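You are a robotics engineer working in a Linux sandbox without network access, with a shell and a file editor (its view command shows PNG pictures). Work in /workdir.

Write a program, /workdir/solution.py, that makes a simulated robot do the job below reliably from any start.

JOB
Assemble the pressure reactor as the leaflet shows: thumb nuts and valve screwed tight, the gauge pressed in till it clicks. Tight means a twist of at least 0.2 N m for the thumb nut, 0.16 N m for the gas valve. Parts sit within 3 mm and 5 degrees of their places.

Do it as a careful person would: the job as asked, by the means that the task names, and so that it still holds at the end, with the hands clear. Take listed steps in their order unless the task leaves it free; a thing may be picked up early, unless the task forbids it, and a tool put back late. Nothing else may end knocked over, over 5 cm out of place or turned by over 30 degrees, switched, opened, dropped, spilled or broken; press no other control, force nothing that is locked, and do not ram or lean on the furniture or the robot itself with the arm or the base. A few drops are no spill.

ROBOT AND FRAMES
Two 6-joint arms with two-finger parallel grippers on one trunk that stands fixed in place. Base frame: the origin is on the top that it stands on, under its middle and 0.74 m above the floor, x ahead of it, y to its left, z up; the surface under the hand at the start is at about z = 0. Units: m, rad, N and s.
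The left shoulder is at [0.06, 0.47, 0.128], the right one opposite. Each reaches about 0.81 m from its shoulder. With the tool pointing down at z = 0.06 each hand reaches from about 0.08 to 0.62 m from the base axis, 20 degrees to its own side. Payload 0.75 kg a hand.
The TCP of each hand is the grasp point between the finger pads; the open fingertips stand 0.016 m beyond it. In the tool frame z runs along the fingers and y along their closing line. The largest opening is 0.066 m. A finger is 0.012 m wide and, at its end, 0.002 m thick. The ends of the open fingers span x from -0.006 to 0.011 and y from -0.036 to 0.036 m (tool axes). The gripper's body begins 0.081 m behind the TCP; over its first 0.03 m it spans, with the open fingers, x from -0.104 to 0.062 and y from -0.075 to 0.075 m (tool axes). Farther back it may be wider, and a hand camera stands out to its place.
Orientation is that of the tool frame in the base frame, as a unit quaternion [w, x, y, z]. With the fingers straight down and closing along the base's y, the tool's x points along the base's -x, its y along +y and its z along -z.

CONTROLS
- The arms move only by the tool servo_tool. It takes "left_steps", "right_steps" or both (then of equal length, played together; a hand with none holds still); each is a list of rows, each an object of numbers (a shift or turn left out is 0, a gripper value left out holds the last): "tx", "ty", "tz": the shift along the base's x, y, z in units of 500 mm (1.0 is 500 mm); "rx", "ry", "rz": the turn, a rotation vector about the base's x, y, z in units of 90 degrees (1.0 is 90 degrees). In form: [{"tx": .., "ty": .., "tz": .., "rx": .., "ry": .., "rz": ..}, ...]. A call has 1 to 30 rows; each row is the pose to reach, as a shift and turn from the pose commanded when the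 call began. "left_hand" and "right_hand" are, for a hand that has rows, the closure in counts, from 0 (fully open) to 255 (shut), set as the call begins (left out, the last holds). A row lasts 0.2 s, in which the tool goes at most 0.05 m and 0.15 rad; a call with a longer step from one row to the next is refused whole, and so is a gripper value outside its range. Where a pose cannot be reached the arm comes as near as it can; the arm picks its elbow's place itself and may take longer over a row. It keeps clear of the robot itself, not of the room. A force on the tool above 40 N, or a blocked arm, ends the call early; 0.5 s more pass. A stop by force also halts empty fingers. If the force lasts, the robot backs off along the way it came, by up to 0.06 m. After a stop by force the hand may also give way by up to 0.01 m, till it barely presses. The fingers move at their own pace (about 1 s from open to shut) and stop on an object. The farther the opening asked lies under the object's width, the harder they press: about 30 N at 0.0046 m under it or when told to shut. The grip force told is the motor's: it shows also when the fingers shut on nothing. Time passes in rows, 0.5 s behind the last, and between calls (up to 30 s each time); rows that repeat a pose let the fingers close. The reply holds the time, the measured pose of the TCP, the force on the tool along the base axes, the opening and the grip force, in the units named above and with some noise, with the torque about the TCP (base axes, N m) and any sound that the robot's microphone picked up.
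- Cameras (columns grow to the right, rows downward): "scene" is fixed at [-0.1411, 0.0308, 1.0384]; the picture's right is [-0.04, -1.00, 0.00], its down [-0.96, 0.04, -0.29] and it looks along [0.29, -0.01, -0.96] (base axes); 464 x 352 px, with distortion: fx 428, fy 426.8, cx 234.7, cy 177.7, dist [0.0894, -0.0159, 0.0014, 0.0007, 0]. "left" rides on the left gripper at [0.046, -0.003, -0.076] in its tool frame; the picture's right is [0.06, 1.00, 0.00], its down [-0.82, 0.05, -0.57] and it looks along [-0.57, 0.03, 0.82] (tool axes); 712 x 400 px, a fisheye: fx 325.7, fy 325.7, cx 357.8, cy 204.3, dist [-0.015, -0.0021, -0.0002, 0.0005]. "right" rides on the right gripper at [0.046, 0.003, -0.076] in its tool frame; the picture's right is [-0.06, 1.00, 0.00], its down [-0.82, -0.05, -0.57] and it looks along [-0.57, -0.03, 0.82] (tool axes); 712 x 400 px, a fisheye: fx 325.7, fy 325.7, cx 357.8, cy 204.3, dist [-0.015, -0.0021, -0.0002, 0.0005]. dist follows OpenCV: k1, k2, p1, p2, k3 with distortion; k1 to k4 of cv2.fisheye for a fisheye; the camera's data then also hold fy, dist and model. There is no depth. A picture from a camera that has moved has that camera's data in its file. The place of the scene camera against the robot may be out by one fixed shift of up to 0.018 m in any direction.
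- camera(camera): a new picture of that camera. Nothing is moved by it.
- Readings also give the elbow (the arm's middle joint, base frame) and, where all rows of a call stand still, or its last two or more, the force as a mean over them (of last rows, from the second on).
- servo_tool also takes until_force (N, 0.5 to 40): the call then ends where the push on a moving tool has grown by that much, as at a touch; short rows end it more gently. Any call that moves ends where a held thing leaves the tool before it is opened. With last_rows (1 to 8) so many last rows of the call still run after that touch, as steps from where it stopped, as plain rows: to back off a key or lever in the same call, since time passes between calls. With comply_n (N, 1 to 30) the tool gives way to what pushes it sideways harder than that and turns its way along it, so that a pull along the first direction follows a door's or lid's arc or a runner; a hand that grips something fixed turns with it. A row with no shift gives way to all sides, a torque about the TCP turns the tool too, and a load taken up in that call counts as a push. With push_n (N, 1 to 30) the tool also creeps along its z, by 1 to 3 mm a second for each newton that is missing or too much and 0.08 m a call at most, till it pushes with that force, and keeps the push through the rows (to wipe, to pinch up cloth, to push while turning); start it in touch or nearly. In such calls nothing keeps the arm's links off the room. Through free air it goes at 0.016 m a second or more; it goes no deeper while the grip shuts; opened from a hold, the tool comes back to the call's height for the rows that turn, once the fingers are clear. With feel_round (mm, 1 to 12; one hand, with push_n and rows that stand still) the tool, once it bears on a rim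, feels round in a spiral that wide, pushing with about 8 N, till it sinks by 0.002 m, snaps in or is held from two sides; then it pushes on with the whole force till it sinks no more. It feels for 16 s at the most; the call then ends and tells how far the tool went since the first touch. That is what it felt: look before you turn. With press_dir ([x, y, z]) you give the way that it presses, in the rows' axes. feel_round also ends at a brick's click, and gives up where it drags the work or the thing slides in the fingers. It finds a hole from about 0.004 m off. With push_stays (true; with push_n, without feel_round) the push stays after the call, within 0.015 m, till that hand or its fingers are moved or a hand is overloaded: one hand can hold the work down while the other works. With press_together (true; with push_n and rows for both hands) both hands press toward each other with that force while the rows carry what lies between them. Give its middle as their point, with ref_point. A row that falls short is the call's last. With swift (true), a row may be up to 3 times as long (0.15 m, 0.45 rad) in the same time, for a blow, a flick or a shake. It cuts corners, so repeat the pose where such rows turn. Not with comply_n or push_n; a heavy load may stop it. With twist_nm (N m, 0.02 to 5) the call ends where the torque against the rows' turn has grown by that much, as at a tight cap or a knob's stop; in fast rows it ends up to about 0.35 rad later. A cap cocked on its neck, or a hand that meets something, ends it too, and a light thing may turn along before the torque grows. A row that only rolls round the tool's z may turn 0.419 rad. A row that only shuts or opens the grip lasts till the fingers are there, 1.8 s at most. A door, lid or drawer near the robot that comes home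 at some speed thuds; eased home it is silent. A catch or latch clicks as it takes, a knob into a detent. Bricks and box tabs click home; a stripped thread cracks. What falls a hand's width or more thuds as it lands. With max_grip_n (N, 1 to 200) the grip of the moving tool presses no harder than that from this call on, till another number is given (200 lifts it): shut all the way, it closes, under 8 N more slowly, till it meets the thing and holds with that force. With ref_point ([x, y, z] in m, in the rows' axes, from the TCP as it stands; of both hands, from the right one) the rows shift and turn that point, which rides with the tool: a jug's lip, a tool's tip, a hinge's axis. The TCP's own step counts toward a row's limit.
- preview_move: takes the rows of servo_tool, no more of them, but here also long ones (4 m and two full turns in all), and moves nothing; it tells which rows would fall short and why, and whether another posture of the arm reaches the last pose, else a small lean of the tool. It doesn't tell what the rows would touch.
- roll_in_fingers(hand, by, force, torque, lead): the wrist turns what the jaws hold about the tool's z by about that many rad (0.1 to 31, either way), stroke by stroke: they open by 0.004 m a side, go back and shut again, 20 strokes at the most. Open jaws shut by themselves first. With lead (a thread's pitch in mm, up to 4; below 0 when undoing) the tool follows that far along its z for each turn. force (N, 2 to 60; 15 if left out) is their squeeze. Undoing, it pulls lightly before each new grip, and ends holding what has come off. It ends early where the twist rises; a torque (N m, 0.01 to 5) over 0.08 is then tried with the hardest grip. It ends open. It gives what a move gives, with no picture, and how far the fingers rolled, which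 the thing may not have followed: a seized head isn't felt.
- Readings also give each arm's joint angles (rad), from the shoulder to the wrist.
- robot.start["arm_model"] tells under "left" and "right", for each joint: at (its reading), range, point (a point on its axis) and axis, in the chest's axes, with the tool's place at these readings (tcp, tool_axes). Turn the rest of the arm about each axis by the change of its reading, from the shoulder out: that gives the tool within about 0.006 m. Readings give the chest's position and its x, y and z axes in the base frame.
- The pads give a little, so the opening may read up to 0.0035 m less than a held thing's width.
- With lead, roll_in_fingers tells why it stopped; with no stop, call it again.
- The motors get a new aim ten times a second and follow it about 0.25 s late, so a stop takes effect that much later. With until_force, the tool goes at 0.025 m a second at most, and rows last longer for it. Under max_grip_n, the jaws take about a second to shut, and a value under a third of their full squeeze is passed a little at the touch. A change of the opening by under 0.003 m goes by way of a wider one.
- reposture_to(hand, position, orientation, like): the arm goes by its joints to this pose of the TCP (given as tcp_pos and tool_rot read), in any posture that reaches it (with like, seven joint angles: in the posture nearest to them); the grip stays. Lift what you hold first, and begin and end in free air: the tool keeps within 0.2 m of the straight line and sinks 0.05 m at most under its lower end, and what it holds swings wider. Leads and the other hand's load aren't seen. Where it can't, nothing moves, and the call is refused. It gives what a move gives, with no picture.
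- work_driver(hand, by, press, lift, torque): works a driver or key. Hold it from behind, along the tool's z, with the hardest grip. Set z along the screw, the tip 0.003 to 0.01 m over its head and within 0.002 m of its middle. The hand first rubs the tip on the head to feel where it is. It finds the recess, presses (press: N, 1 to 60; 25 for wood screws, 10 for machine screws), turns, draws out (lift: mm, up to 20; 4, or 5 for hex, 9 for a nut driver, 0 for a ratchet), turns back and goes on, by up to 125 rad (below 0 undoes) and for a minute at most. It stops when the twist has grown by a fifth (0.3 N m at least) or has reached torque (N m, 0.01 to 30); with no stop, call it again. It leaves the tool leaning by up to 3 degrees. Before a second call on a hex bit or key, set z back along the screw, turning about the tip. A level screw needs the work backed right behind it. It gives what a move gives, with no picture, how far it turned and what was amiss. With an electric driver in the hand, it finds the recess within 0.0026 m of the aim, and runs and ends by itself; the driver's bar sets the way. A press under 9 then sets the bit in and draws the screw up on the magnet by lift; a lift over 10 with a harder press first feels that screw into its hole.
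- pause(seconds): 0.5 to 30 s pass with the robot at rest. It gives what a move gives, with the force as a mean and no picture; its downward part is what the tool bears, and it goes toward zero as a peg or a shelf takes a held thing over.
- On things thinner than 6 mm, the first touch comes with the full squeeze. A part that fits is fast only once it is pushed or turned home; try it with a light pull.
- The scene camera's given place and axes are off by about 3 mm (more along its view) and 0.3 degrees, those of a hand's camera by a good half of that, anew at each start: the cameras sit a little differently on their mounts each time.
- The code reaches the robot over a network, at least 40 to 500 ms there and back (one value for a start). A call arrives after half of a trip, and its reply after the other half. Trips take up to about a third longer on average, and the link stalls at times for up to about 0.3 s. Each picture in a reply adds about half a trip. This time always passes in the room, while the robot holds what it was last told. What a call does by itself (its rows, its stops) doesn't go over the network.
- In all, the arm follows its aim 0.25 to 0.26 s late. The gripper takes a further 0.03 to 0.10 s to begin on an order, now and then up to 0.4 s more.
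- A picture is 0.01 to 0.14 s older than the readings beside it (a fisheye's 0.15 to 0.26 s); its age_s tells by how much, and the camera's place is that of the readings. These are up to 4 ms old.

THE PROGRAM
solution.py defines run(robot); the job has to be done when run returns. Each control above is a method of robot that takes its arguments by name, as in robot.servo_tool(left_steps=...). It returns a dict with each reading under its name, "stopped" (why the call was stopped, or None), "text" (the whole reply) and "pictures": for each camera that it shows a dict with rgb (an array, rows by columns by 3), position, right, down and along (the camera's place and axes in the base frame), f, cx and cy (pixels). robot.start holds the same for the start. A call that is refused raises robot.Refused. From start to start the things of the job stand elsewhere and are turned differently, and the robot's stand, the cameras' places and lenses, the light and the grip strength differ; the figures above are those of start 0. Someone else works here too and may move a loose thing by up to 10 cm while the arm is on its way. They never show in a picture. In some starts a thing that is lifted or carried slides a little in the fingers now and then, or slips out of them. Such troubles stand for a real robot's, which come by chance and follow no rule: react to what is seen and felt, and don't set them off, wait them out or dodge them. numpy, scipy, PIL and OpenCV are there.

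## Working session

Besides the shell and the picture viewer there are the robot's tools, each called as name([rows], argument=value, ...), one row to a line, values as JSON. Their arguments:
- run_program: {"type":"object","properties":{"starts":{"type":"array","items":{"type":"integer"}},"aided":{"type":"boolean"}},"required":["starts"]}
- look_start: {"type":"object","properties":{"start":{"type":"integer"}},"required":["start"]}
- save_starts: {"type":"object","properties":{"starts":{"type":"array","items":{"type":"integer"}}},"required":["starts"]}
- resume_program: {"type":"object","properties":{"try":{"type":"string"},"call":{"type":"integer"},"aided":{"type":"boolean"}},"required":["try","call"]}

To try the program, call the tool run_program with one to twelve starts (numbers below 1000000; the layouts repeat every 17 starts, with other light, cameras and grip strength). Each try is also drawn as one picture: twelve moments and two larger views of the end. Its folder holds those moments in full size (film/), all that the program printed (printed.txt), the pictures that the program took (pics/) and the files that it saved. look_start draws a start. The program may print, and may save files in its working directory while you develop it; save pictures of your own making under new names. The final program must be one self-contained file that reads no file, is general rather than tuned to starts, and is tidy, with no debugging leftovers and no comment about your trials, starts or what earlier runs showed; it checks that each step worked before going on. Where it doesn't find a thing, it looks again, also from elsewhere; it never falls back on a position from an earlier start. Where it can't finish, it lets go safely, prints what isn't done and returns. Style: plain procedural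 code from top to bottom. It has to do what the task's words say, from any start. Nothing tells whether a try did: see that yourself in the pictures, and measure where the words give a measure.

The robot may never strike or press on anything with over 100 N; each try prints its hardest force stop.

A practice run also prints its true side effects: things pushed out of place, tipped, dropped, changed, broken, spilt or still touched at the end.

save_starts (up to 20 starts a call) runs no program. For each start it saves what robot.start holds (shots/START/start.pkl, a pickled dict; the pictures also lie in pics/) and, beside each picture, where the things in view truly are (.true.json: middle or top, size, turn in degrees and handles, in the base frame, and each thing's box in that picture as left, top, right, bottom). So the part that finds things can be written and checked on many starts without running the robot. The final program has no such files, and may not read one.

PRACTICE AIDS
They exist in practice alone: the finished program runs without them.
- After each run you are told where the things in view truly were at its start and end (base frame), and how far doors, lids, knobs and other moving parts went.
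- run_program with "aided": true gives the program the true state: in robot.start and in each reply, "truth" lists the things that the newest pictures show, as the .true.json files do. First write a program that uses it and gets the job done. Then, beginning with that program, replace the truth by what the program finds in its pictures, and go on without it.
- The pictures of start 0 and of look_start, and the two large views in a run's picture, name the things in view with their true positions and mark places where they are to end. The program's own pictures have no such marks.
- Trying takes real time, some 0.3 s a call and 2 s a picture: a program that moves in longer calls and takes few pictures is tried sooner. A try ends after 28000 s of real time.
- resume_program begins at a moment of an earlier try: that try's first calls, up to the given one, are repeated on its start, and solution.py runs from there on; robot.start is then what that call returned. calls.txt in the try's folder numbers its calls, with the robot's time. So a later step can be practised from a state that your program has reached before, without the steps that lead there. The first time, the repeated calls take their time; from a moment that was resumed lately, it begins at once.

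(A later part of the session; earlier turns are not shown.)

View /workdir/tmp/sc0.png

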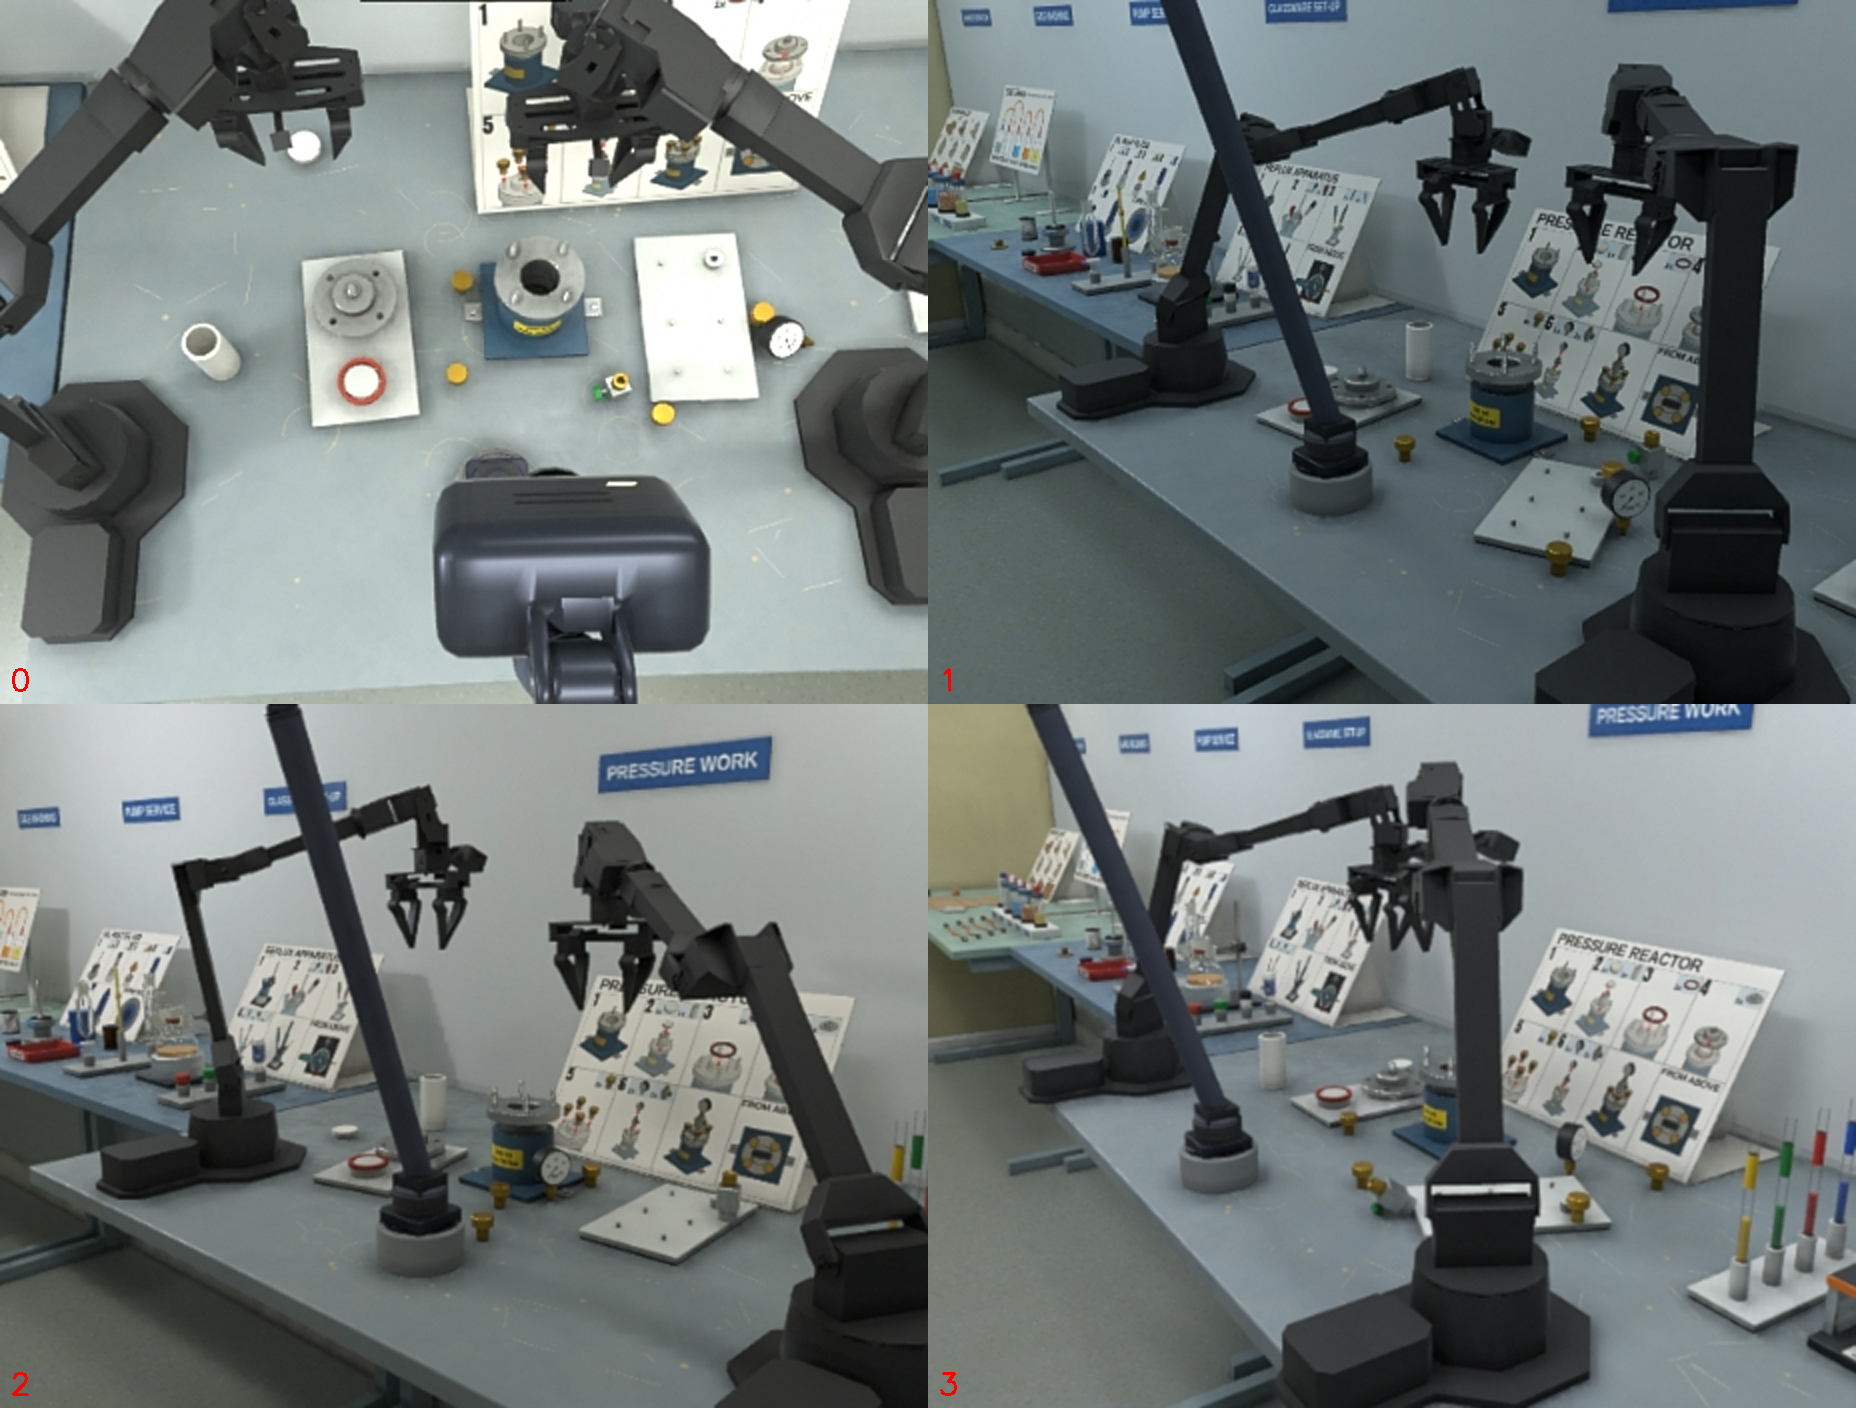

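```bash
cd /workdir; python3 -c "
import json
for i in range(17):
    d={}
    for c in ['scene','left','right']:
        for t in json.load(open(f'shots/{i}/pics/000_{c}.true.json'))['things']:
            d[(t['name'],tuple(t['centre']))]=t
    print('---',i)
    for k in sorted(d):
        t=d[k]; print('  ',t['name'],t['centre'],t['size'],t['yaw'],t['tilt'],t['foot_top_z'],[ (a,b) for a,b in t.items() if a not in ('name','centre','size','yaw','tilt','foot_top_z','box')])
"
```

```text
--- 0
   gas valve [0.119, -0.143, 0.03] [0.042, 0.026, 0.06] 107.0 0 [0.0, 0.06] []
   leaflet [0.475, -0.202, 0.133] [0.42, 0.193, 0.265] -88.0 0 [0.0, 0.265] []
   liner lid [0.477, 0.231, 0.008] [0.044, 0.044, 0.015] 62.0 0 [0.0, 0.015] []
   parts board [0.207, 0.16, 0.016] [0.13, 0.22, 0.031] -86.0 0 [0.0, 0.031] []
   parts board [0.215, -0.26, 0.012] [0.13, 0.22, 0.024] -90.0 0 [0.0, 0.025] []
   pressure gauge [0.177, -0.368, 0.019] [0.05, 0.022, 0.075] -23.0 65 [-0.018, 0.056] []
   reactor head [0.252, 0.164, 0.041] [0.104, 0.104, 0.042] -86.0 0 [0.02, 0.062] []
   red gasket [0.142, 0.156, 0.029] [0.058, 0.057, 0.006] -86.0 0 [0.026, 0.032] []
   thumb nut [0.086, -0.203, 0.016] [0.026, 0.026, 0.031] -143.0 0 [0.0, 0.031] []
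   thumb nut [0.147, 0.04, 0.016] [0.026, 0.026, 0.031] 89.0 0 [0.0, 0.031] []
   thumb nut [0.208, -0.339, 0.016] [0.026, 0.026, 0.031] -116.0 0 [0.0, 0.031] []
   thumb nut [0.268, 0.029, 0.016] [0.026, 0.026, 0.031] 34.0 0 [0.0, 0.031] []
   white liner [0.181, 0.331, 0.046] [0.044, 0.044, 0.091] 105.0 0 [0.0, 0.091] []
--- 1
   gas valve [0.331, -0.211, 0.03] [0.042, 0.026, 0.06] 162.0 0 [0.0, 0.06] []
   green sample tube [0.309, -0.515, 0.101] [0.01, 0.01, 0.178] -90.0 0 [0.012, 0.19] []
   leaflet [0.505, -0.022, 0.133] [0.42, 0.193, 0.265] -91.0 0 [0.0, 0.265] []
   liner lid [0.244, 0.348, 0.008] [0.044, 0.044, 0.015] 44.0 0 [0.0, 0.015] []
   parts board [0.174, 0.211, 0.016] [0.13, 0.22, 0.031] -83.0 0 [0.0, 0.031] []
   parts board [0.18, -0.202, 0.012] [0.13, 0.22, 0.024] -66.0 0 [0.0, 0.025] []
   pressure gauge [0.193, -0.283, 0.038] [0.05, 0.022, 0.075] -22.0 0 [0.0, 0.075] []
   reactor head [0.219, 0.216, 0.041] [0.104, 0.104, 0.042] -83.0 0 [0.02, 0.062] []
   red gasket [0.109, 0.204, 0.029] [0.058, 0.057, 0.006] -83.0 0 [0.026, 0.032] []
   red sample tube [0.361, -0.515, 0.101] [0.01, 0.01, 0.178] -90.0 0 [0.012, 0.19] []
   thumb nut [0.076, -0.29, 0.016] [0.026, 0.026, 0.031] 150.0 0 [0.0, 0.031] []
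   thumb nut [0.136, 0.022, 0.016] [0.026, 0.026, 0.031] -170.0 0 [0.0, 0.031] []
   thumb nut [0.255, -0.22, 0.028] [0.026, 0.026, 0.031] 149.0 0 [0.012, 0.043] []
   thumb nut [0.373, -0.093, 0.016] [0.026, 0.026, 0.031] -71.0 0 [0.0, 0.031] []
   white liner [0.364, 0.25, 0.046] [0.044, 0.044, 0.091] 63.0 0 [0.0, 0.091] []
   yellow sample tube [0.257, -0.515, 0.101] [0.01, 0.01, 0.178] -90.0 0 [0.012, 0.19] []
--- 2
   gas valve [0.332, -0.201, 0.042] [0.042, 0.026, 0.06] 20.0 0 [0.012, 0.072] []
   green sample tube [0.309, -0.415, 0.101] [0.01, 0.01, 0.178] -90.0 0 [0.012, 0.19] []
   leaflet [0.521, -0.03, 0.133] [0.42, 0.193, 0.265] -91.0 0 [0.0, 0.265] []
   liner lid [0.259, 0.453, 0.008] [0.044, 0.044, 0.015] -63.0 0 [0.0, 0.015] []
   parts board [0.2, 0.267, 0.016] [0.13, 0.22, 0.031] -76.0 0 [0.0, 0.031] []
   parts board [0.286, -0.149, 0.012] [0.13, 0.22, 0.024] -86.0 0 [0.0, 0.025] []
   pressure gauge [0.25, 0.012, 0.038] [0.05, 0.022, 0.075] -17.0 0 [0.0, 0.075] []
   reactor head [0.244, 0.278, 0.041] [0.104, 0.104, 0.042] -76.0 0 [0.02, 0.062] []
   red gasket [0.137, 0.251, 0.029] [0.058, 0.057, 0.006] -76.0 0 [0.026, 0.032] []
   red sample tube [0.361, -0.415, 0.101] [0.01, 0.01, 0.178] -90.0 0 [0.012, 0.19] []
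   thumb nut [0.09, -0.012, 0.016] [0.026, 0.026, 0.031] -80.0 0 [0.0, 0.031] []
   thumb nut [0.186, 0.046, 0.016] [0.026, 0.026, 0.031] -145.0 0 [0.0, 0.031] []
   thumb nut [0.336, 0.009, 0.016] [0.026, 0.026, 0.031] -149.0 0 [0.0, 0.031] []
   thumb nut [0.389, 0.154, 0.016] [0.026, 0.026, 0.031] 154.0 0 [0.0, 0.031] []
   white liner [0.395, 0.383, 0.046] [0.044, 0.044, 0.091] 78.0 0 [0.0, 0.091] []
   yellow sample tube [0.257, -0.415, 0.101] [0.01, 0.01, 0.178] -90.0 0 [0.012, 0.19] []
--- 3
   gas valve [0.125, -0.211, 0.02] [0.042, 0.026, 0.06] 146.0 54 [-0.015, 0.056] []
   leaflet [0.584, -0.14, 0.133] [0.42, 0.193, 0.265] -90.0 0 [0.0, 0.265] []
   liner lid [0.454, 0.258, 0.008] [0.044, 0.044, 0.015] -37.0 0 [0.0, 0.015] []
   parts board [0.249, -0.28, 0.012] [0.13, 0.22, 0.024] -114.0 0 [0.0, 0.025] []
   parts board [0.315, 0.14, 0.016] [0.13, 0.22, 0.031] -90.0 0 [0.0, 0.031] []
   pressure gauge [0.385, -0.247, 0.038] [0.05, 0.022, 0.075] 22.0 0 [0.0, 0.075] []
   reactor head [0.36, 0.14, 0.041] [0.104, 0.104, 0.042] -90.0 0 [0.02, 0.062] []
   red gasket [0.25, 0.14, 0.029] [0.058, 0.057, 0.006] -90.0 0 [0.026, 0.032] []
   thumb nut [0.141, -0.126, 0.016] [0.026, 0.026, 0.031] 29.0 0 [0.0, 0.031] []
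   thumb nut [0.22, 0.043, 0.016] [0.026, 0.026, 0.031] 39.0 0 [0.0, 0.031] []
   thumb nut [0.29, -0.361, 0.028] [0.026, 0.026, 0.031] 62.0 0 [0.012, 0.043] []
   thumb nut [0.455, -0.332, 0.016] [0.026, 0.026, 0.031] -164.0 0 [0.0, 0.031] []
   white liner [0.225, 0.3, 0.046] [0.044, 0.044, 0.091] -64.0 0 [0.0, 0.091] []
--- 4
   gas valve [0.36, 0.028, 0.03] [0.042, 0.026, 0.06] -113.0 0 [0.0, 0.06] []
   green sample tube [0.309, -0.415, 0.101] [0.01, 0.01, 0.178] -90.0 0 [0.012, 0.19] []
   leaflet [0.522, 0.004, 0.133] [0.42, 0.193, 0.265] -90.0 0 [0.0, 0.265] []
   liner lid [0.057, 0.295, 0.008] [0.044, 0.044, 0.015] 80.0 0 [0.0, 0.015] []
   parts board [0.23, 0.279, 0.016] [0.13, 0.22, 0.031] -84.0 0 [0.0, 0.031] []
   parts board [0.265, -0.11, 0.012] [0.13, 0.22, 0.024] -90.0 0 [0.0, 0.025] []
   pressure gauge [0.159, 0.083, 0.038] [0.05, 0.022, 0.075] -10.0 0 [0.0, 0.075] []
   reactor head [0.275, 0.284, 0.041] [0.104, 0.104, 0.042] -84.0 0 [0.02, 0.062] []
   red gasket [0.165, 0.272, 0.029] [0.058, 0.057, 0.006] -84.0 0 [0.026, 0.032] []
   red sample tube [0.361, -0.415, 0.101] [0.01, 0.01, 0.178] -90.0 0 [0.012, 0.19] []
   thumb nut [0.1, -0.01, 0.016] [0.026, 0.026, 0.031] 83.0 0 [0.0, 0.031] []
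   thumb nut [0.187, -0.017, 0.016] [0.026, 0.026, 0.031] -78.0 0 [0.0, 0.031] []
   thumb nut [0.2, -0.084, 0.028] [0.026, 0.026, 0.031] -131.0 0 [0.012, 0.043] []
   thumb nut [0.344, -0.221, 0.016] [0.026, 0.026, 0.031] -156.0 0 [0.0, 0.031] []
   white liner [0.379, 0.097, 0.046] [0.044, 0.044, 0.091] -11.0 0 [0.0, 0.091] []
   yellow sample tube [0.257, -0.415, 0.101] [0.01, 0.01, 0.178] -90.0 0 [0.012, 0.19] []
--- 5
   gas valve [0.358, -0.05, 0.03] [0.042, 0.026, 0.06] 160.0 0 [0.0, 0.06] []
   green sample tube [0.309, -0.515, 0.101] [0.01, 0.01, 0.178] -90.0 0 [0.012, 0.19] []
   leaflet [0.534, -0.09, 0.133] [0.42, 0.193, 0.265] -90.0 0 [0.0, 0.265] []
   liner lid [0.132, 0.091, 0.008] [0.044, 0.044, 0.015] 98.0 0 [0.0, 0.015] []
   parts board [0.265, -0.21, 0.012] [0.13, 0.22, 0.024] -90.0 0 [0.0, 0.025] []
   parts board [0.291, 0.174, 0.016] [0.13, 0.22, 0.031] -85.0 0 [0.0, 0.031] []
   pressure gauge [0.252, -0.187, 0.05] [0.05, 0.022, 0.075] -137.0 0 [0.012, 0.087] []
   reactor head [0.336, 0.178, 0.041] [0.104, 0.104, 0.042] -85.0 0 [0.02, 0.062] []
   red gasket [0.226, 0.169, 0.029] [0.058, 0.057, 0.006] -85.0 0 [0.026, 0.032] []
   red sample tube [0.361, -0.515, 0.101] [0.01, 0.01, 0.178] -90.0 0 [0.012, 0.19] []
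   thumb nut [0.109, -0.254, 0.016] [0.026, 0.026, 0.031] 8.0 0 [0.0, 0.031] []
   thumb nut [0.142, 0.055, 0.016] [0.026, 0.026, 0.031] -165.0 0 [0.0, 0.031] []
   thumb nut [0.249, -0.118, 0.016] [0.026, 0.026, 0.031] 41.0 0 [0.0, 0.031] []
   thumb nut [0.297, -0.293, 0.016] [0.026, 0.026, 0.031] -8.0 0 [0.0, 0.031] []
   white liner [0.464, 0.234, 0.046] [0.044, 0.044, 0.091] 25.0 0 [0.0, 0.091] []
   yellow sample tube [0.257, -0.515, 0.101] [0.01, 0.01, 0.178] -90.0 0 [0.012, 0.19] []
--- 6
   gas valve [0.129, -0.016, 0.03] [0.042, 0.026, 0.06] 110.0 0 [0.0, 0.06] []
   leaflet [0.484, -0.14, 0.133] [0.42, 0.193, 0.265] -90.0 0 [0.0, 0.265] []
   liner lid [0.093, -0.063, 0.008] [0.044, 0.044, 0.015] -161.0 0 [0.0, 0.015] []
   parts board [0.214, 0.141, 0.016] [0.13, 0.22, 0.031] -88.0 0 [0.0, 0.031] []
   parts board [0.227, -0.214, 0.012] [0.13, 0.22, 0.024] -86.0 0 [0.0, 0.025] []
   pressure gauge [0.065, -0.209, 0.038] [0.05, 0.022, 0.075] -131.0 0 [0.0, 0.075] []
   reactor head [0.259, 0.142, 0.041] [0.104, 0.104, 0.042] -88.0 0 [0.02, 0.062] []
   red gasket [0.149, 0.139, 0.029] [0.058, 0.057, 0.006] -88.0 0 [0.026, 0.032] []
   thumb nut [0.06, -0.314, 0.016] [0.026, 0.026, 0.031] -107.0 0 [0.0, 0.031] []
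   thumb nut [0.147, -0.235, 0.028] [0.026, 0.026, 0.031] -97.0 0 [0.012, 0.043] []
   thumb nut [0.181, -0.138, 0.016] [0.026, 0.026, 0.031] 18.0 180 [0.0, 0.031] []
   thumb nut [0.354, -0.014, 0.016] [0.026, 0.026, 0.031] 145.0 0 [0.0, 0.031] []
   white liner [0.413, 0.19, 0.046] [0.044, 0.044, 0.091] -85.0 0 [0.0, 0.091] []
--- 7
   blue sample tube [0.413, -0.565, 0.101] [0.01, 0.01, 0.178] -90.0 0 [0.012, 0.19] []
   gas valve [0.336, -0.392, 0.03] [0.042, 0.026, 0.06] -155.0 0 [0.0, 0.06] []
   green sample tube [0.309, -0.565, 0.101] [0.01, 0.01, 0.178] -90.0 0 [0.012, 0.19] []
   leaflet [0.534, -0.14, 0.133] [0.42, 0.193, 0.265] -90.0 0 [0.0, 0.265] []
   liner lid [0.315, 0.257, 0.008] [0.044, 0.044, 0.015] -111.0 0 [0.0, 0.015] []
   parts board [0.244, 0.113, 0.016] [0.13, 0.22, 0.031] -78.0 0 [0.0, 0.031] []
   parts board [0.265, -0.26, 0.012] [0.13, 0.22, 0.024] -90.0 0 [0.0, 0.025] []
   pressure gauge [0.106, -0.255, 0.038] [0.05, 0.022, 0.075] -53.0 0 [0.0, 0.075] []
   reactor head [0.288, 0.122, 0.041] [0.104, 0.104, 0.042] -78.0 0 [0.02, 0.062] []
   red gasket [0.18, 0.099, 0.029] [0.058, 0.057, 0.006] -78.0 0 [0.026, 0.032] []
   red sample tube [0.361, -0.565, 0.101] [0.01, 0.01, 0.178] -90.0 0 [0.012, 0.19] []
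   thumb nut [0.118, -0.194, 0.016] [0.026, 0.026, 0.031] 57.0 0 [0.0, 0.031] []
   thumb nut [0.162, -0.04, 0.016] [0.026, 0.026, 0.031] 73.0 0 [0.0, 0.031] []
   thumb nut [0.4, -0.292, 0.016] [0.026, 0.026, 0.031] 157.0 0 [0.0, 0.031] []
   thumb nut [0.402, -0.112, 0.016] [0.026, 0.026, 0.031] 118.0 0 [0.0, 0.031] []
   white liner [0.326, 0.352, 0.046] [0.044, 0.044, 0.091] 154.0 0 [0.0, 0.091] []
--- 8
   gas valve [0.207, -0.179, 0.042] [0.042, 0.026, 0.06] -49.0 0 [0.012, 0.072] []
   green sample tube [0.309, -0.515, 0.101] [0.01, 0.01, 0.178] -90.0 0 [0.012, 0.19] []
   leaflet [0.52, -0.027, 0.133] [0.42, 0.193, 0.265] -91.0 0 [0.0, 0.265] []
   liner lid [0.106, 0.323, 0.008] [0.044, 0.044, 0.015] -150.0 0 [0.0, 0.015] []
   parts board [0.253, -0.236, 0.012] [0.13, 0.22, 0.024] -104.0 0 [0.0, 0.025] []
   parts board [0.287, 0.161, 0.016] [0.13, 0.22, 0.031] -96.0 0 [0.0, 0.031] []
   pressure gauge [0.214, -0.301, 0.038] [0.05, 0.022, 0.075] 171.0 0 [0.0, 0.075] []
   reactor head [0.332, 0.155, 0.041] [0.104, 0.104, 0.042] -96.0 0 [0.02, 0.062] []
   red gasket [0.222, 0.168, 0.029] [0.058, 0.057, 0.006] -96.0 0 [0.026, 0.032] []
   thumb nut [0.099, -0.266, 0.016] [0.026, 0.026, 0.031] 13.0 0 [0.0, 0.031] []
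   thumb nut [0.151, -0.118, 0.016] [0.026, 0.026, 0.031] 77.0 0 [0.0, 0.031] []
   thumb nut [0.155, 0.022, 0.016] [0.026, 0.026, 0.031] -81.0 0 [0.0, 0.031] []
   thumb nut [0.257, -0.118, 0.012] [0.026, 0.026, 0.031] 73.0 75 [-0.01, 0.033] []
   white liner [0.343, 0.298, 0.046] [0.044, 0.044, 0.091] 75.0 0 [0.0, 0.091] []
   yellow sample tube [0.257, -0.515, 0.101] [0.01, 0.01, 0.178] -90.0 0 [0.012, 0.19] []
--- 9
   gas valve [0.021, -0.249, 0.013] [0.042, 0.026, 0.06] 103.0 90 [0.0, 0.026] []
   green sample tube [0.309, -0.515, 0.101] [0.01, 0.01, 0.178] -90.0 0 [0.012, 0.19] []
   leaflet [0.534, -0.09, 0.133] [0.42, 0.193, 0.265] -90.0 0 [0.0, 0.265] []
   liner lid [0.067, 0.311, 0.008] [0.044, 0.044, 0.015] 95.0 0 [0.0, 0.015] []
   parts board [0.175, -0.194, 0.012] [0.13, 0.22, 0.024] -84.0 0 [0.0, 0.025] []
   parts board [0.22, 0.146, 0.016] [0.13, 0.22, 0.031] -79.0 0 [0.0, 0.031] []
   pressure gauge [0.228, -0.315, 0.038] [0.05, 0.022, 0.075] 10.0 0 [0.0, 0.075] []
   reactor head [0.264, 0.154, 0.041] [0.104, 0.104, 0.042] -79.0 0 [0.02, 0.062] []
   red gasket [0.156, 0.133, 0.029] [0.058, 0.057, 0.006] -79.0 0 [0.026, 0.032] []
   red sample tube [0.361, -0.515, 0.101] [0.01, 0.01, 0.178] -90.0 0 [0.012, 0.19] []
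   thumb nut [0.043, -0.164, 0.016] [0.026, 0.026, 0.031] -116.0 0 [0.0, 0.031] []
   thumb nut [0.108, -0.169, 0.028] [0.026, 0.026, 0.031] 75.0 0 [0.012, 0.043] []
   thumb nut [0.309, -0.228, 0.013] [0.026, 0.026, 0.031] -84.0 90 [-0.003, 0.028] []
   thumb nut [0.409, -0.16, 0.016] [0.026, 0.026, 0.031] -78.0 0 [0.0, 0.031] []
   white liner [0.479, 0.374, 0.046] [0.044, 0.044, 0.091] -167.0 0 [0.0, 0.091] []
   yellow sample tube [0.257, -0.515, 0.101] [0.01, 0.01, 0.178] -90.0 0 [0.012, 0.19] []
--- 10
   gas valve [0.237, -0.179, 0.03] [0.042, 0.026, 0.06] -83.0 0 [0.0, 0.06] []
   green sample tube [0.309, -0.565, 0.101] [0.01, 0.01, 0.178] -90.0 0 [0.012, 0.19] []
   leaflet [0.534, -0.14, 0.133] [0.42, 0.193, 0.265] -90.0 0 [0.0, 0.265] []
   liner lid [0.131, 0.321, 0.008] [0.044, 0.044, 0.015] 113.0 0 [0.0, 0.015] []
   parts board [0.131, -0.237, 0.012] [0.13, 0.22, 0.024] -99.0 0 [0.0, 0.025] []
   parts board [0.164, 0.144, 0.016] [0.13, 0.22, 0.031] -100.0 0 [0.0, 0.031] []
   pressure gauge [0.33, -0.361, 0.038] [0.05, 0.022, 0.075] 98.0 0 [0.0, 0.075] []
   reactor head [0.208, 0.136, 0.041] [0.104, 0.104, 0.042] -100.0 0 [0.02, 0.062] []
   red gasket [0.1, 0.155, 0.029] [0.058, 0.057, 0.006] -100.0 0 [0.026, 0.032] []
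   red sample tube [0.361, -0.565, 0.101] [0.01, 0.01, 0.178] -90.0 0 [0.012, 0.19] []
   thumb nut [0.231, -0.304, 0.028] [0.026, 0.026, 0.031] 63.0 0 [0.012, 0.043] []
   thumb nut [0.258, 0.014, 0.016] [0.026, 0.026, 0.031] -91.0 0 [0.0, 0.031] []
   thumb nut [0.308, -0.136, 0.016] [0.026, 0.026, 0.031] 45.0 0 [0.0, 0.031] []
   thumb nut [0.394, -0.086, 0.016] [0.026, 0.026, 0.031] -49.0 0 [0.0, 0.031] []
   white liner [0.371, 0.047, 0.046] [0.044, 0.044, 0.091] -99.0 0 [0.0, 0.091] []
--- 11
   gas valve [0.237, -0.202, 0.042] [0.042, 0.026, 0.06] -73.0 0 [0.012, 0.072] []
   green sample tube [0.259, -0.465, 0.101] [0.01, 0.01, 0.178] -90.0 0 [0.012, 0.19] []
   leaflet [0.473, -0.046, 0.133] [0.42, 0.193, 0.265] -90.0 0 [0.0, 0.265] []
   liner lid [0.079, 0.063, 0.008] [0.044, 0.044, 0.015] 64.0 0 [0.0, 0.015] []
   parts board [0.193, -0.171, 0.012] [0.13, 0.22, 0.024] -92.0 0 [0.0, 0.025] []
   parts board [0.268, 0.283, 0.016] [0.13, 0.22, 0.031] -101.0 0 [0.0, 0.031] []
   pressure gauge [0.077, -0.042, 0.038] [0.05, 0.022, 0.075] 70.0 0 [0.0, 0.075] []
   reactor head [0.312, 0.274, 0.041] [0.104, 0.104, 0.042] -101.0 0 [0.02, 0.062] []
   red gasket [0.205, 0.296, 0.029] [0.058, 0.057, 0.006] -101.0 0 [0.026, 0.032] []
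   red sample tube [0.311, -0.465, 0.101] [0.01, 0.01, 0.178] -90.0 0 [0.012, 0.19] []
   thumb nut [0.063, -0.226, 0.013] [0.026, 0.026, 0.031] 88.0 90 [-0.005, 0.031] []
   thumb nut [0.073, -0.113, 0.016] [0.026, 0.026, 0.031] -119.0 0 [0.0, 0.031] []
   thumb nut [0.167, -0.273, 0.016] [0.026, 0.026, 0.031] -163.0 0 [0.0, 0.031] []
   thumb nut [0.309, -0.044, 0.012] [0.026, 0.026, 0.031] 75.0 74 [-0.009, 0.032] []
   white liner [0.331, 0.109, 0.046] [0.044, 0.044, 0.091] -81.0 0 [0.0, 0.091] []
   yellow sample tube [0.207, -0.465, 0.101] [0.01, 0.01, 0.178] -90.0 0 [0.012, 0.19] []
--- 12
   blue sample tube [0.363, -0.515, 0.101] [0.01, 0.01, 0.178] -90.0 0 [0.012, 0.19] []
   gas valve [0.046, -0.084, 0.03] [0.042, 0.026, 0.06] 68.0 0 [0.0, 0.06] []
   green sample tube [0.259, -0.515, 0.101] [0.01, 0.01, 0.178] -90.0 0 [0.012, 0.19] []
   liner lid [0.295, 0.303, 0.008] [0.044, 0.044, 0.015] -131.0 0 [0.0, 0.015] []
   parts board [0.176, 0.182, 0.016] [0.13, 0.22, 0.031] -85.0 0 [0.0, 0.031] []
   pressure gauge [0.296, 0.129, 0.022] [0.05, 0.022, 0.075] 125.0 107 [-0.004, 0.047] []
   reactor head [0.221, 0.185, 0.041] [0.104, 0.104, 0.042] -85.0 0 [0.02, 0.062] []
   red gasket [0.111, 0.176, 0.029] [0.058, 0.057, 0.006] -85.0 0 [0.026, 0.032] []
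   red sample tube [0.311, -0.515, 0.101] [0.01, 0.01, 0.178] -90.0 0 [0.012, 0.19] []
   thumb nut [0.233, -0.317, 0.016] [0.026, 0.026, 0.031] 178.0 0 [0.0, 0.031] []
   thumb nut [0.309, -0.118, 0.016] [0.026, 0.026, 0.031] -88.0 0 [0.0, 0.031] []
   thumb nut [0.318, -0.054, 0.016] [0.026, 0.026, 0.031] -25.0 0 [0.0, 0.031] []
   thumb nut [0.351, -0.202, 0.016] [0.026, 0.026, 0.031] -121.0 0 [0.0, 0.031] []
   tube holder [0.285, -0.515, 0.026] [0.08, 0.21, 0.052] -90.0 0 [0.0, 0.052] []
   white liner [0.204, 0.322, 0.046] [0.044, 0.044, 0.091] 60.0 0 [0.0, 0.091] []
   yellow sample tube [0.207, -0.516, 0.101] [0.01, 0.01, 0.178] -90.0 0 [0.012, 0.19] []
--- 13
   gas valve [0.176, -0.169, 0.042] [0.042, 0.026, 0.06] 87.0 0 [0.012, 0.072] []
   leaflet [0.584, -0.14, 0.133] [0.42, 0.193, 0.265] -90.0 0 [0.0, 0.265] []
   liner lid [0.3, 0.355, 0.008] [0.044, 0.044, 0.015] 93.0 0 [0.0, 0.015] []
   parts board [0.171, -0.238, 0.012] [0.13, 0.22, 0.024] -114.0 0 [0.0, 0.025] []
   parts board [0.318, 0.152, 0.016] [0.13, 0.22, 0.031] -95.0 0 [0.0, 0.031] []
   pressure gauge [0.443, -0.138, 0.038] [0.05, 0.022, 0.075] -154.0 0 [0.0, 0.075] []
   reactor head [0.363, 0.148, 0.041] [0.104, 0.104, 0.042] -95.0 0 [0.02, 0.062] []
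   red gasket [0.253, 0.158, 0.029] [0.058, 0.057, 0.006] -95.0 0 [0.026, 0.032] []
   thumb nut [0.197, 0.013, 0.016] [0.026, 0.026, 0.031] -49.0 0 [0.0, 0.031] []
   thumb nut [0.315, 0.033, 0.016] [0.026, 0.026, 0.031] -130.0 0 [0.0, 0.031] []
   thumb nut [0.363, 0.037, 0.016] [0.026, 0.026, 0.031] -49.0 0 [0.0, 0.031] []
   thumb nut [0.412, -0.041, 0.016] [0.026, 0.026, 0.031] 45.0 0 [0.0, 0.031] []
   white liner [0.507, 0.19, 0.046] [0.044, 0.044, 0.091] -171.0 0 [0.0, 0.091] []
--- 14
   gas valve [0.145, 0.031, 0.03] [0.042, 0.026, 0.06] -74.0 0 [0.0, 0.06] []
   leaflet [0.484, -0.14, 0.133] [0.42, 0.193, 0.265] -90.0 0 [0.0, 0.265] []
   liner lid [0.392, 0.235, 0.008] [0.044, 0.044, 0.015] 104.0 0 [0.0, 0.015] []
   parts board [0.188, 0.169, 0.016] [0.13, 0.22, 0.031] -105.0 0 [0.0, 0.031] []
   parts board [0.209, -0.265, 0.012] [0.13, 0.22, 0.024] -91.0 0 [0.0, 0.025] []
   pressure gauge [0.019, -0.338, 0.031] [0.05, 0.022, 0.075] 152.0 124 [-0.01, 0.073] []
   reactor head [0.231, 0.158, 0.041] [0.104, 0.104, 0.042] -105.0 0 [0.02, 0.062] []
   red gasket [0.125, 0.186, 0.029] [0.058, 0.057, 0.006] -105.0 0 [0.026, 0.032] []
   thumb nut [0.142, -0.162, 0.016] [0.026, 0.026, 0.031] 142.0 0 [0.0, 0.031] []
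   thumb nut [0.197, -0.369, 0.016] [0.026, 0.026, 0.031] 137.0 0 [0.0, 0.031] []
   thumb nut [0.25, -0.235, 0.028] [0.026, 0.026, 0.031] 24.0 0 [0.012, 0.043] []
   thumb nut [0.356, -0.143, 0.016] [0.026, 0.026, 0.031] -176.0 0 [0.0, 0.031] []
   white liner [0.218, 0.326, 0.046] [0.044, 0.044, 0.091] -33.0 0 [0.0, 0.091] []
--- 15
   gas valve [0.17, -0.278, 0.03] [0.042, 0.026, 0.06] -141.0 0 [0.0, 0.06] []
   leaflet [0.555, -0.147, 0.133] [0.42, 0.193, 0.265] -89.0 0 [0.0, 0.265] []
   liner lid [0.504, 0.217, 0.008] [0.044, 0.044, 0.015] 148.0 0 [0.0, 0.015] []
   parts board [0.289, 0.18, 0.016] [0.13, 0.22, 0.031] -98.0 0 [0.0, 0.031] []
   parts board [0.315, -0.21, 0.012] [0.13, 0.22, 0.024] -90.0 0 [0.0, 0.025] []
   pressure gauge [0.274, 0.082, 0.011] [0.05, 0.022, 0.075] -96.0 90 [0.0, 0.022] []
   reactor head [0.333, 0.175, 0.041] [0.104, 0.104, 0.042] -97.0 0 [0.02, 0.062] []
   red gasket [0.224, 0.189, 0.029] [0.058, 0.057, 0.006] -98.0 0 [0.026, 0.032] []
   thumb nut [0.154, -0.038, 0.013] [0.026, 0.026, 0.031] 17.0 90 [-0.003, 0.028] []
   thumb nut [0.338, -0.303, 0.016] [0.026, 0.026, 0.031] -111.0 0 [0.0, 0.031] []
   thumb nut [0.385, -0.124, 0.016] [0.026, 0.026, 0.031] -164.0 0 [0.0, 0.031] []
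   thumb nut [0.387, -0.262, 0.028] [0.026, 0.026, 0.031] -155.0 0 [0.012, 0.043] []
   white liner [0.51, 0.324, 0.046] [0.044, 0.044, 0.091] 79.0 0 [0.0, 0.091] []
   yellow sample tube [0.307, -0.515, 0.101] [0.01, 0.01, 0.178] -90.0 0 [0.012, 0.19] []
--- 16
   blue sample tube [0.363, -0.513, 0.101] [0.01, 0.01, 0.178] -90.0 2 [0.012, 0.19] []
   gas valve [0.096, -0.053, 0.03] [0.042, 0.026, 0.06] -13.0 0 [0.0, 0.06] []
   green sample tube [0.259, -0.515, 0.101] [0.01, 0.01, 0.178] -90.0 0 [0.012, 0.19] []
   liner lid [0.033, 0.333, 0.008] [0.044, 0.044, 0.015] -86.0 0 [0.0, 0.015] []
   parts board [0.123, 0.194, 0.016] [0.13, 0.22, 0.031] -86.0 0 [0.0, 0.031] []
   pressure gauge [0.039, -0.243, 0.011] [0.05, 0.022, 0.075] -117.0 90 [0.0, 0.022] []
   reactor head [0.168, 0.197, 0.041] [0.104, 0.104, 0.042] -86.0 0 [0.02, 0.062] []
   red gasket [0.058, 0.189, 0.029] [0.058, 0.057, 0.006] -86.0 0 [0.026, 0.032] []
   red sample tube [0.311, -0.513, 0.101] [0.01, 0.01, 0.178] -90.0 2 [0.012, 0.19] []
   thumb nut [0.041, -0.078, 0.016] [0.026, 0.026, 0.031] 175.0 0 [0.0, 0.031] []
   thumb nut [0.058, -0.202, 0.016] [0.026, 0.026, 0.031] 22.0 0 [0.0, 0.031] []
   thumb nut [0.157, 0.081, 0.016] [0.026, 0.026, 0.031] 94.0 0 [0.0, 0.031] []
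   thumb nut [0.196, -0.239, 0.028] [0.026, 0.026, 0.031] 65.0 0 [0.012, 0.043] []
   tube holder [0.285, -0.515, 0.026] [0.08, 0.21, 0.052] -90.0 0 [0.0, 0.052] []
   white liner [0.312, 0.311, 0.046] [0.044, 0.044, 0.091] -107.0 0 [0.0, 0.091] []
   yellow sample tube [0.207, -0.517, 0.101] [0.01, 0.01, 0.178] -90.0 2 [0.012, 0.19] []
```

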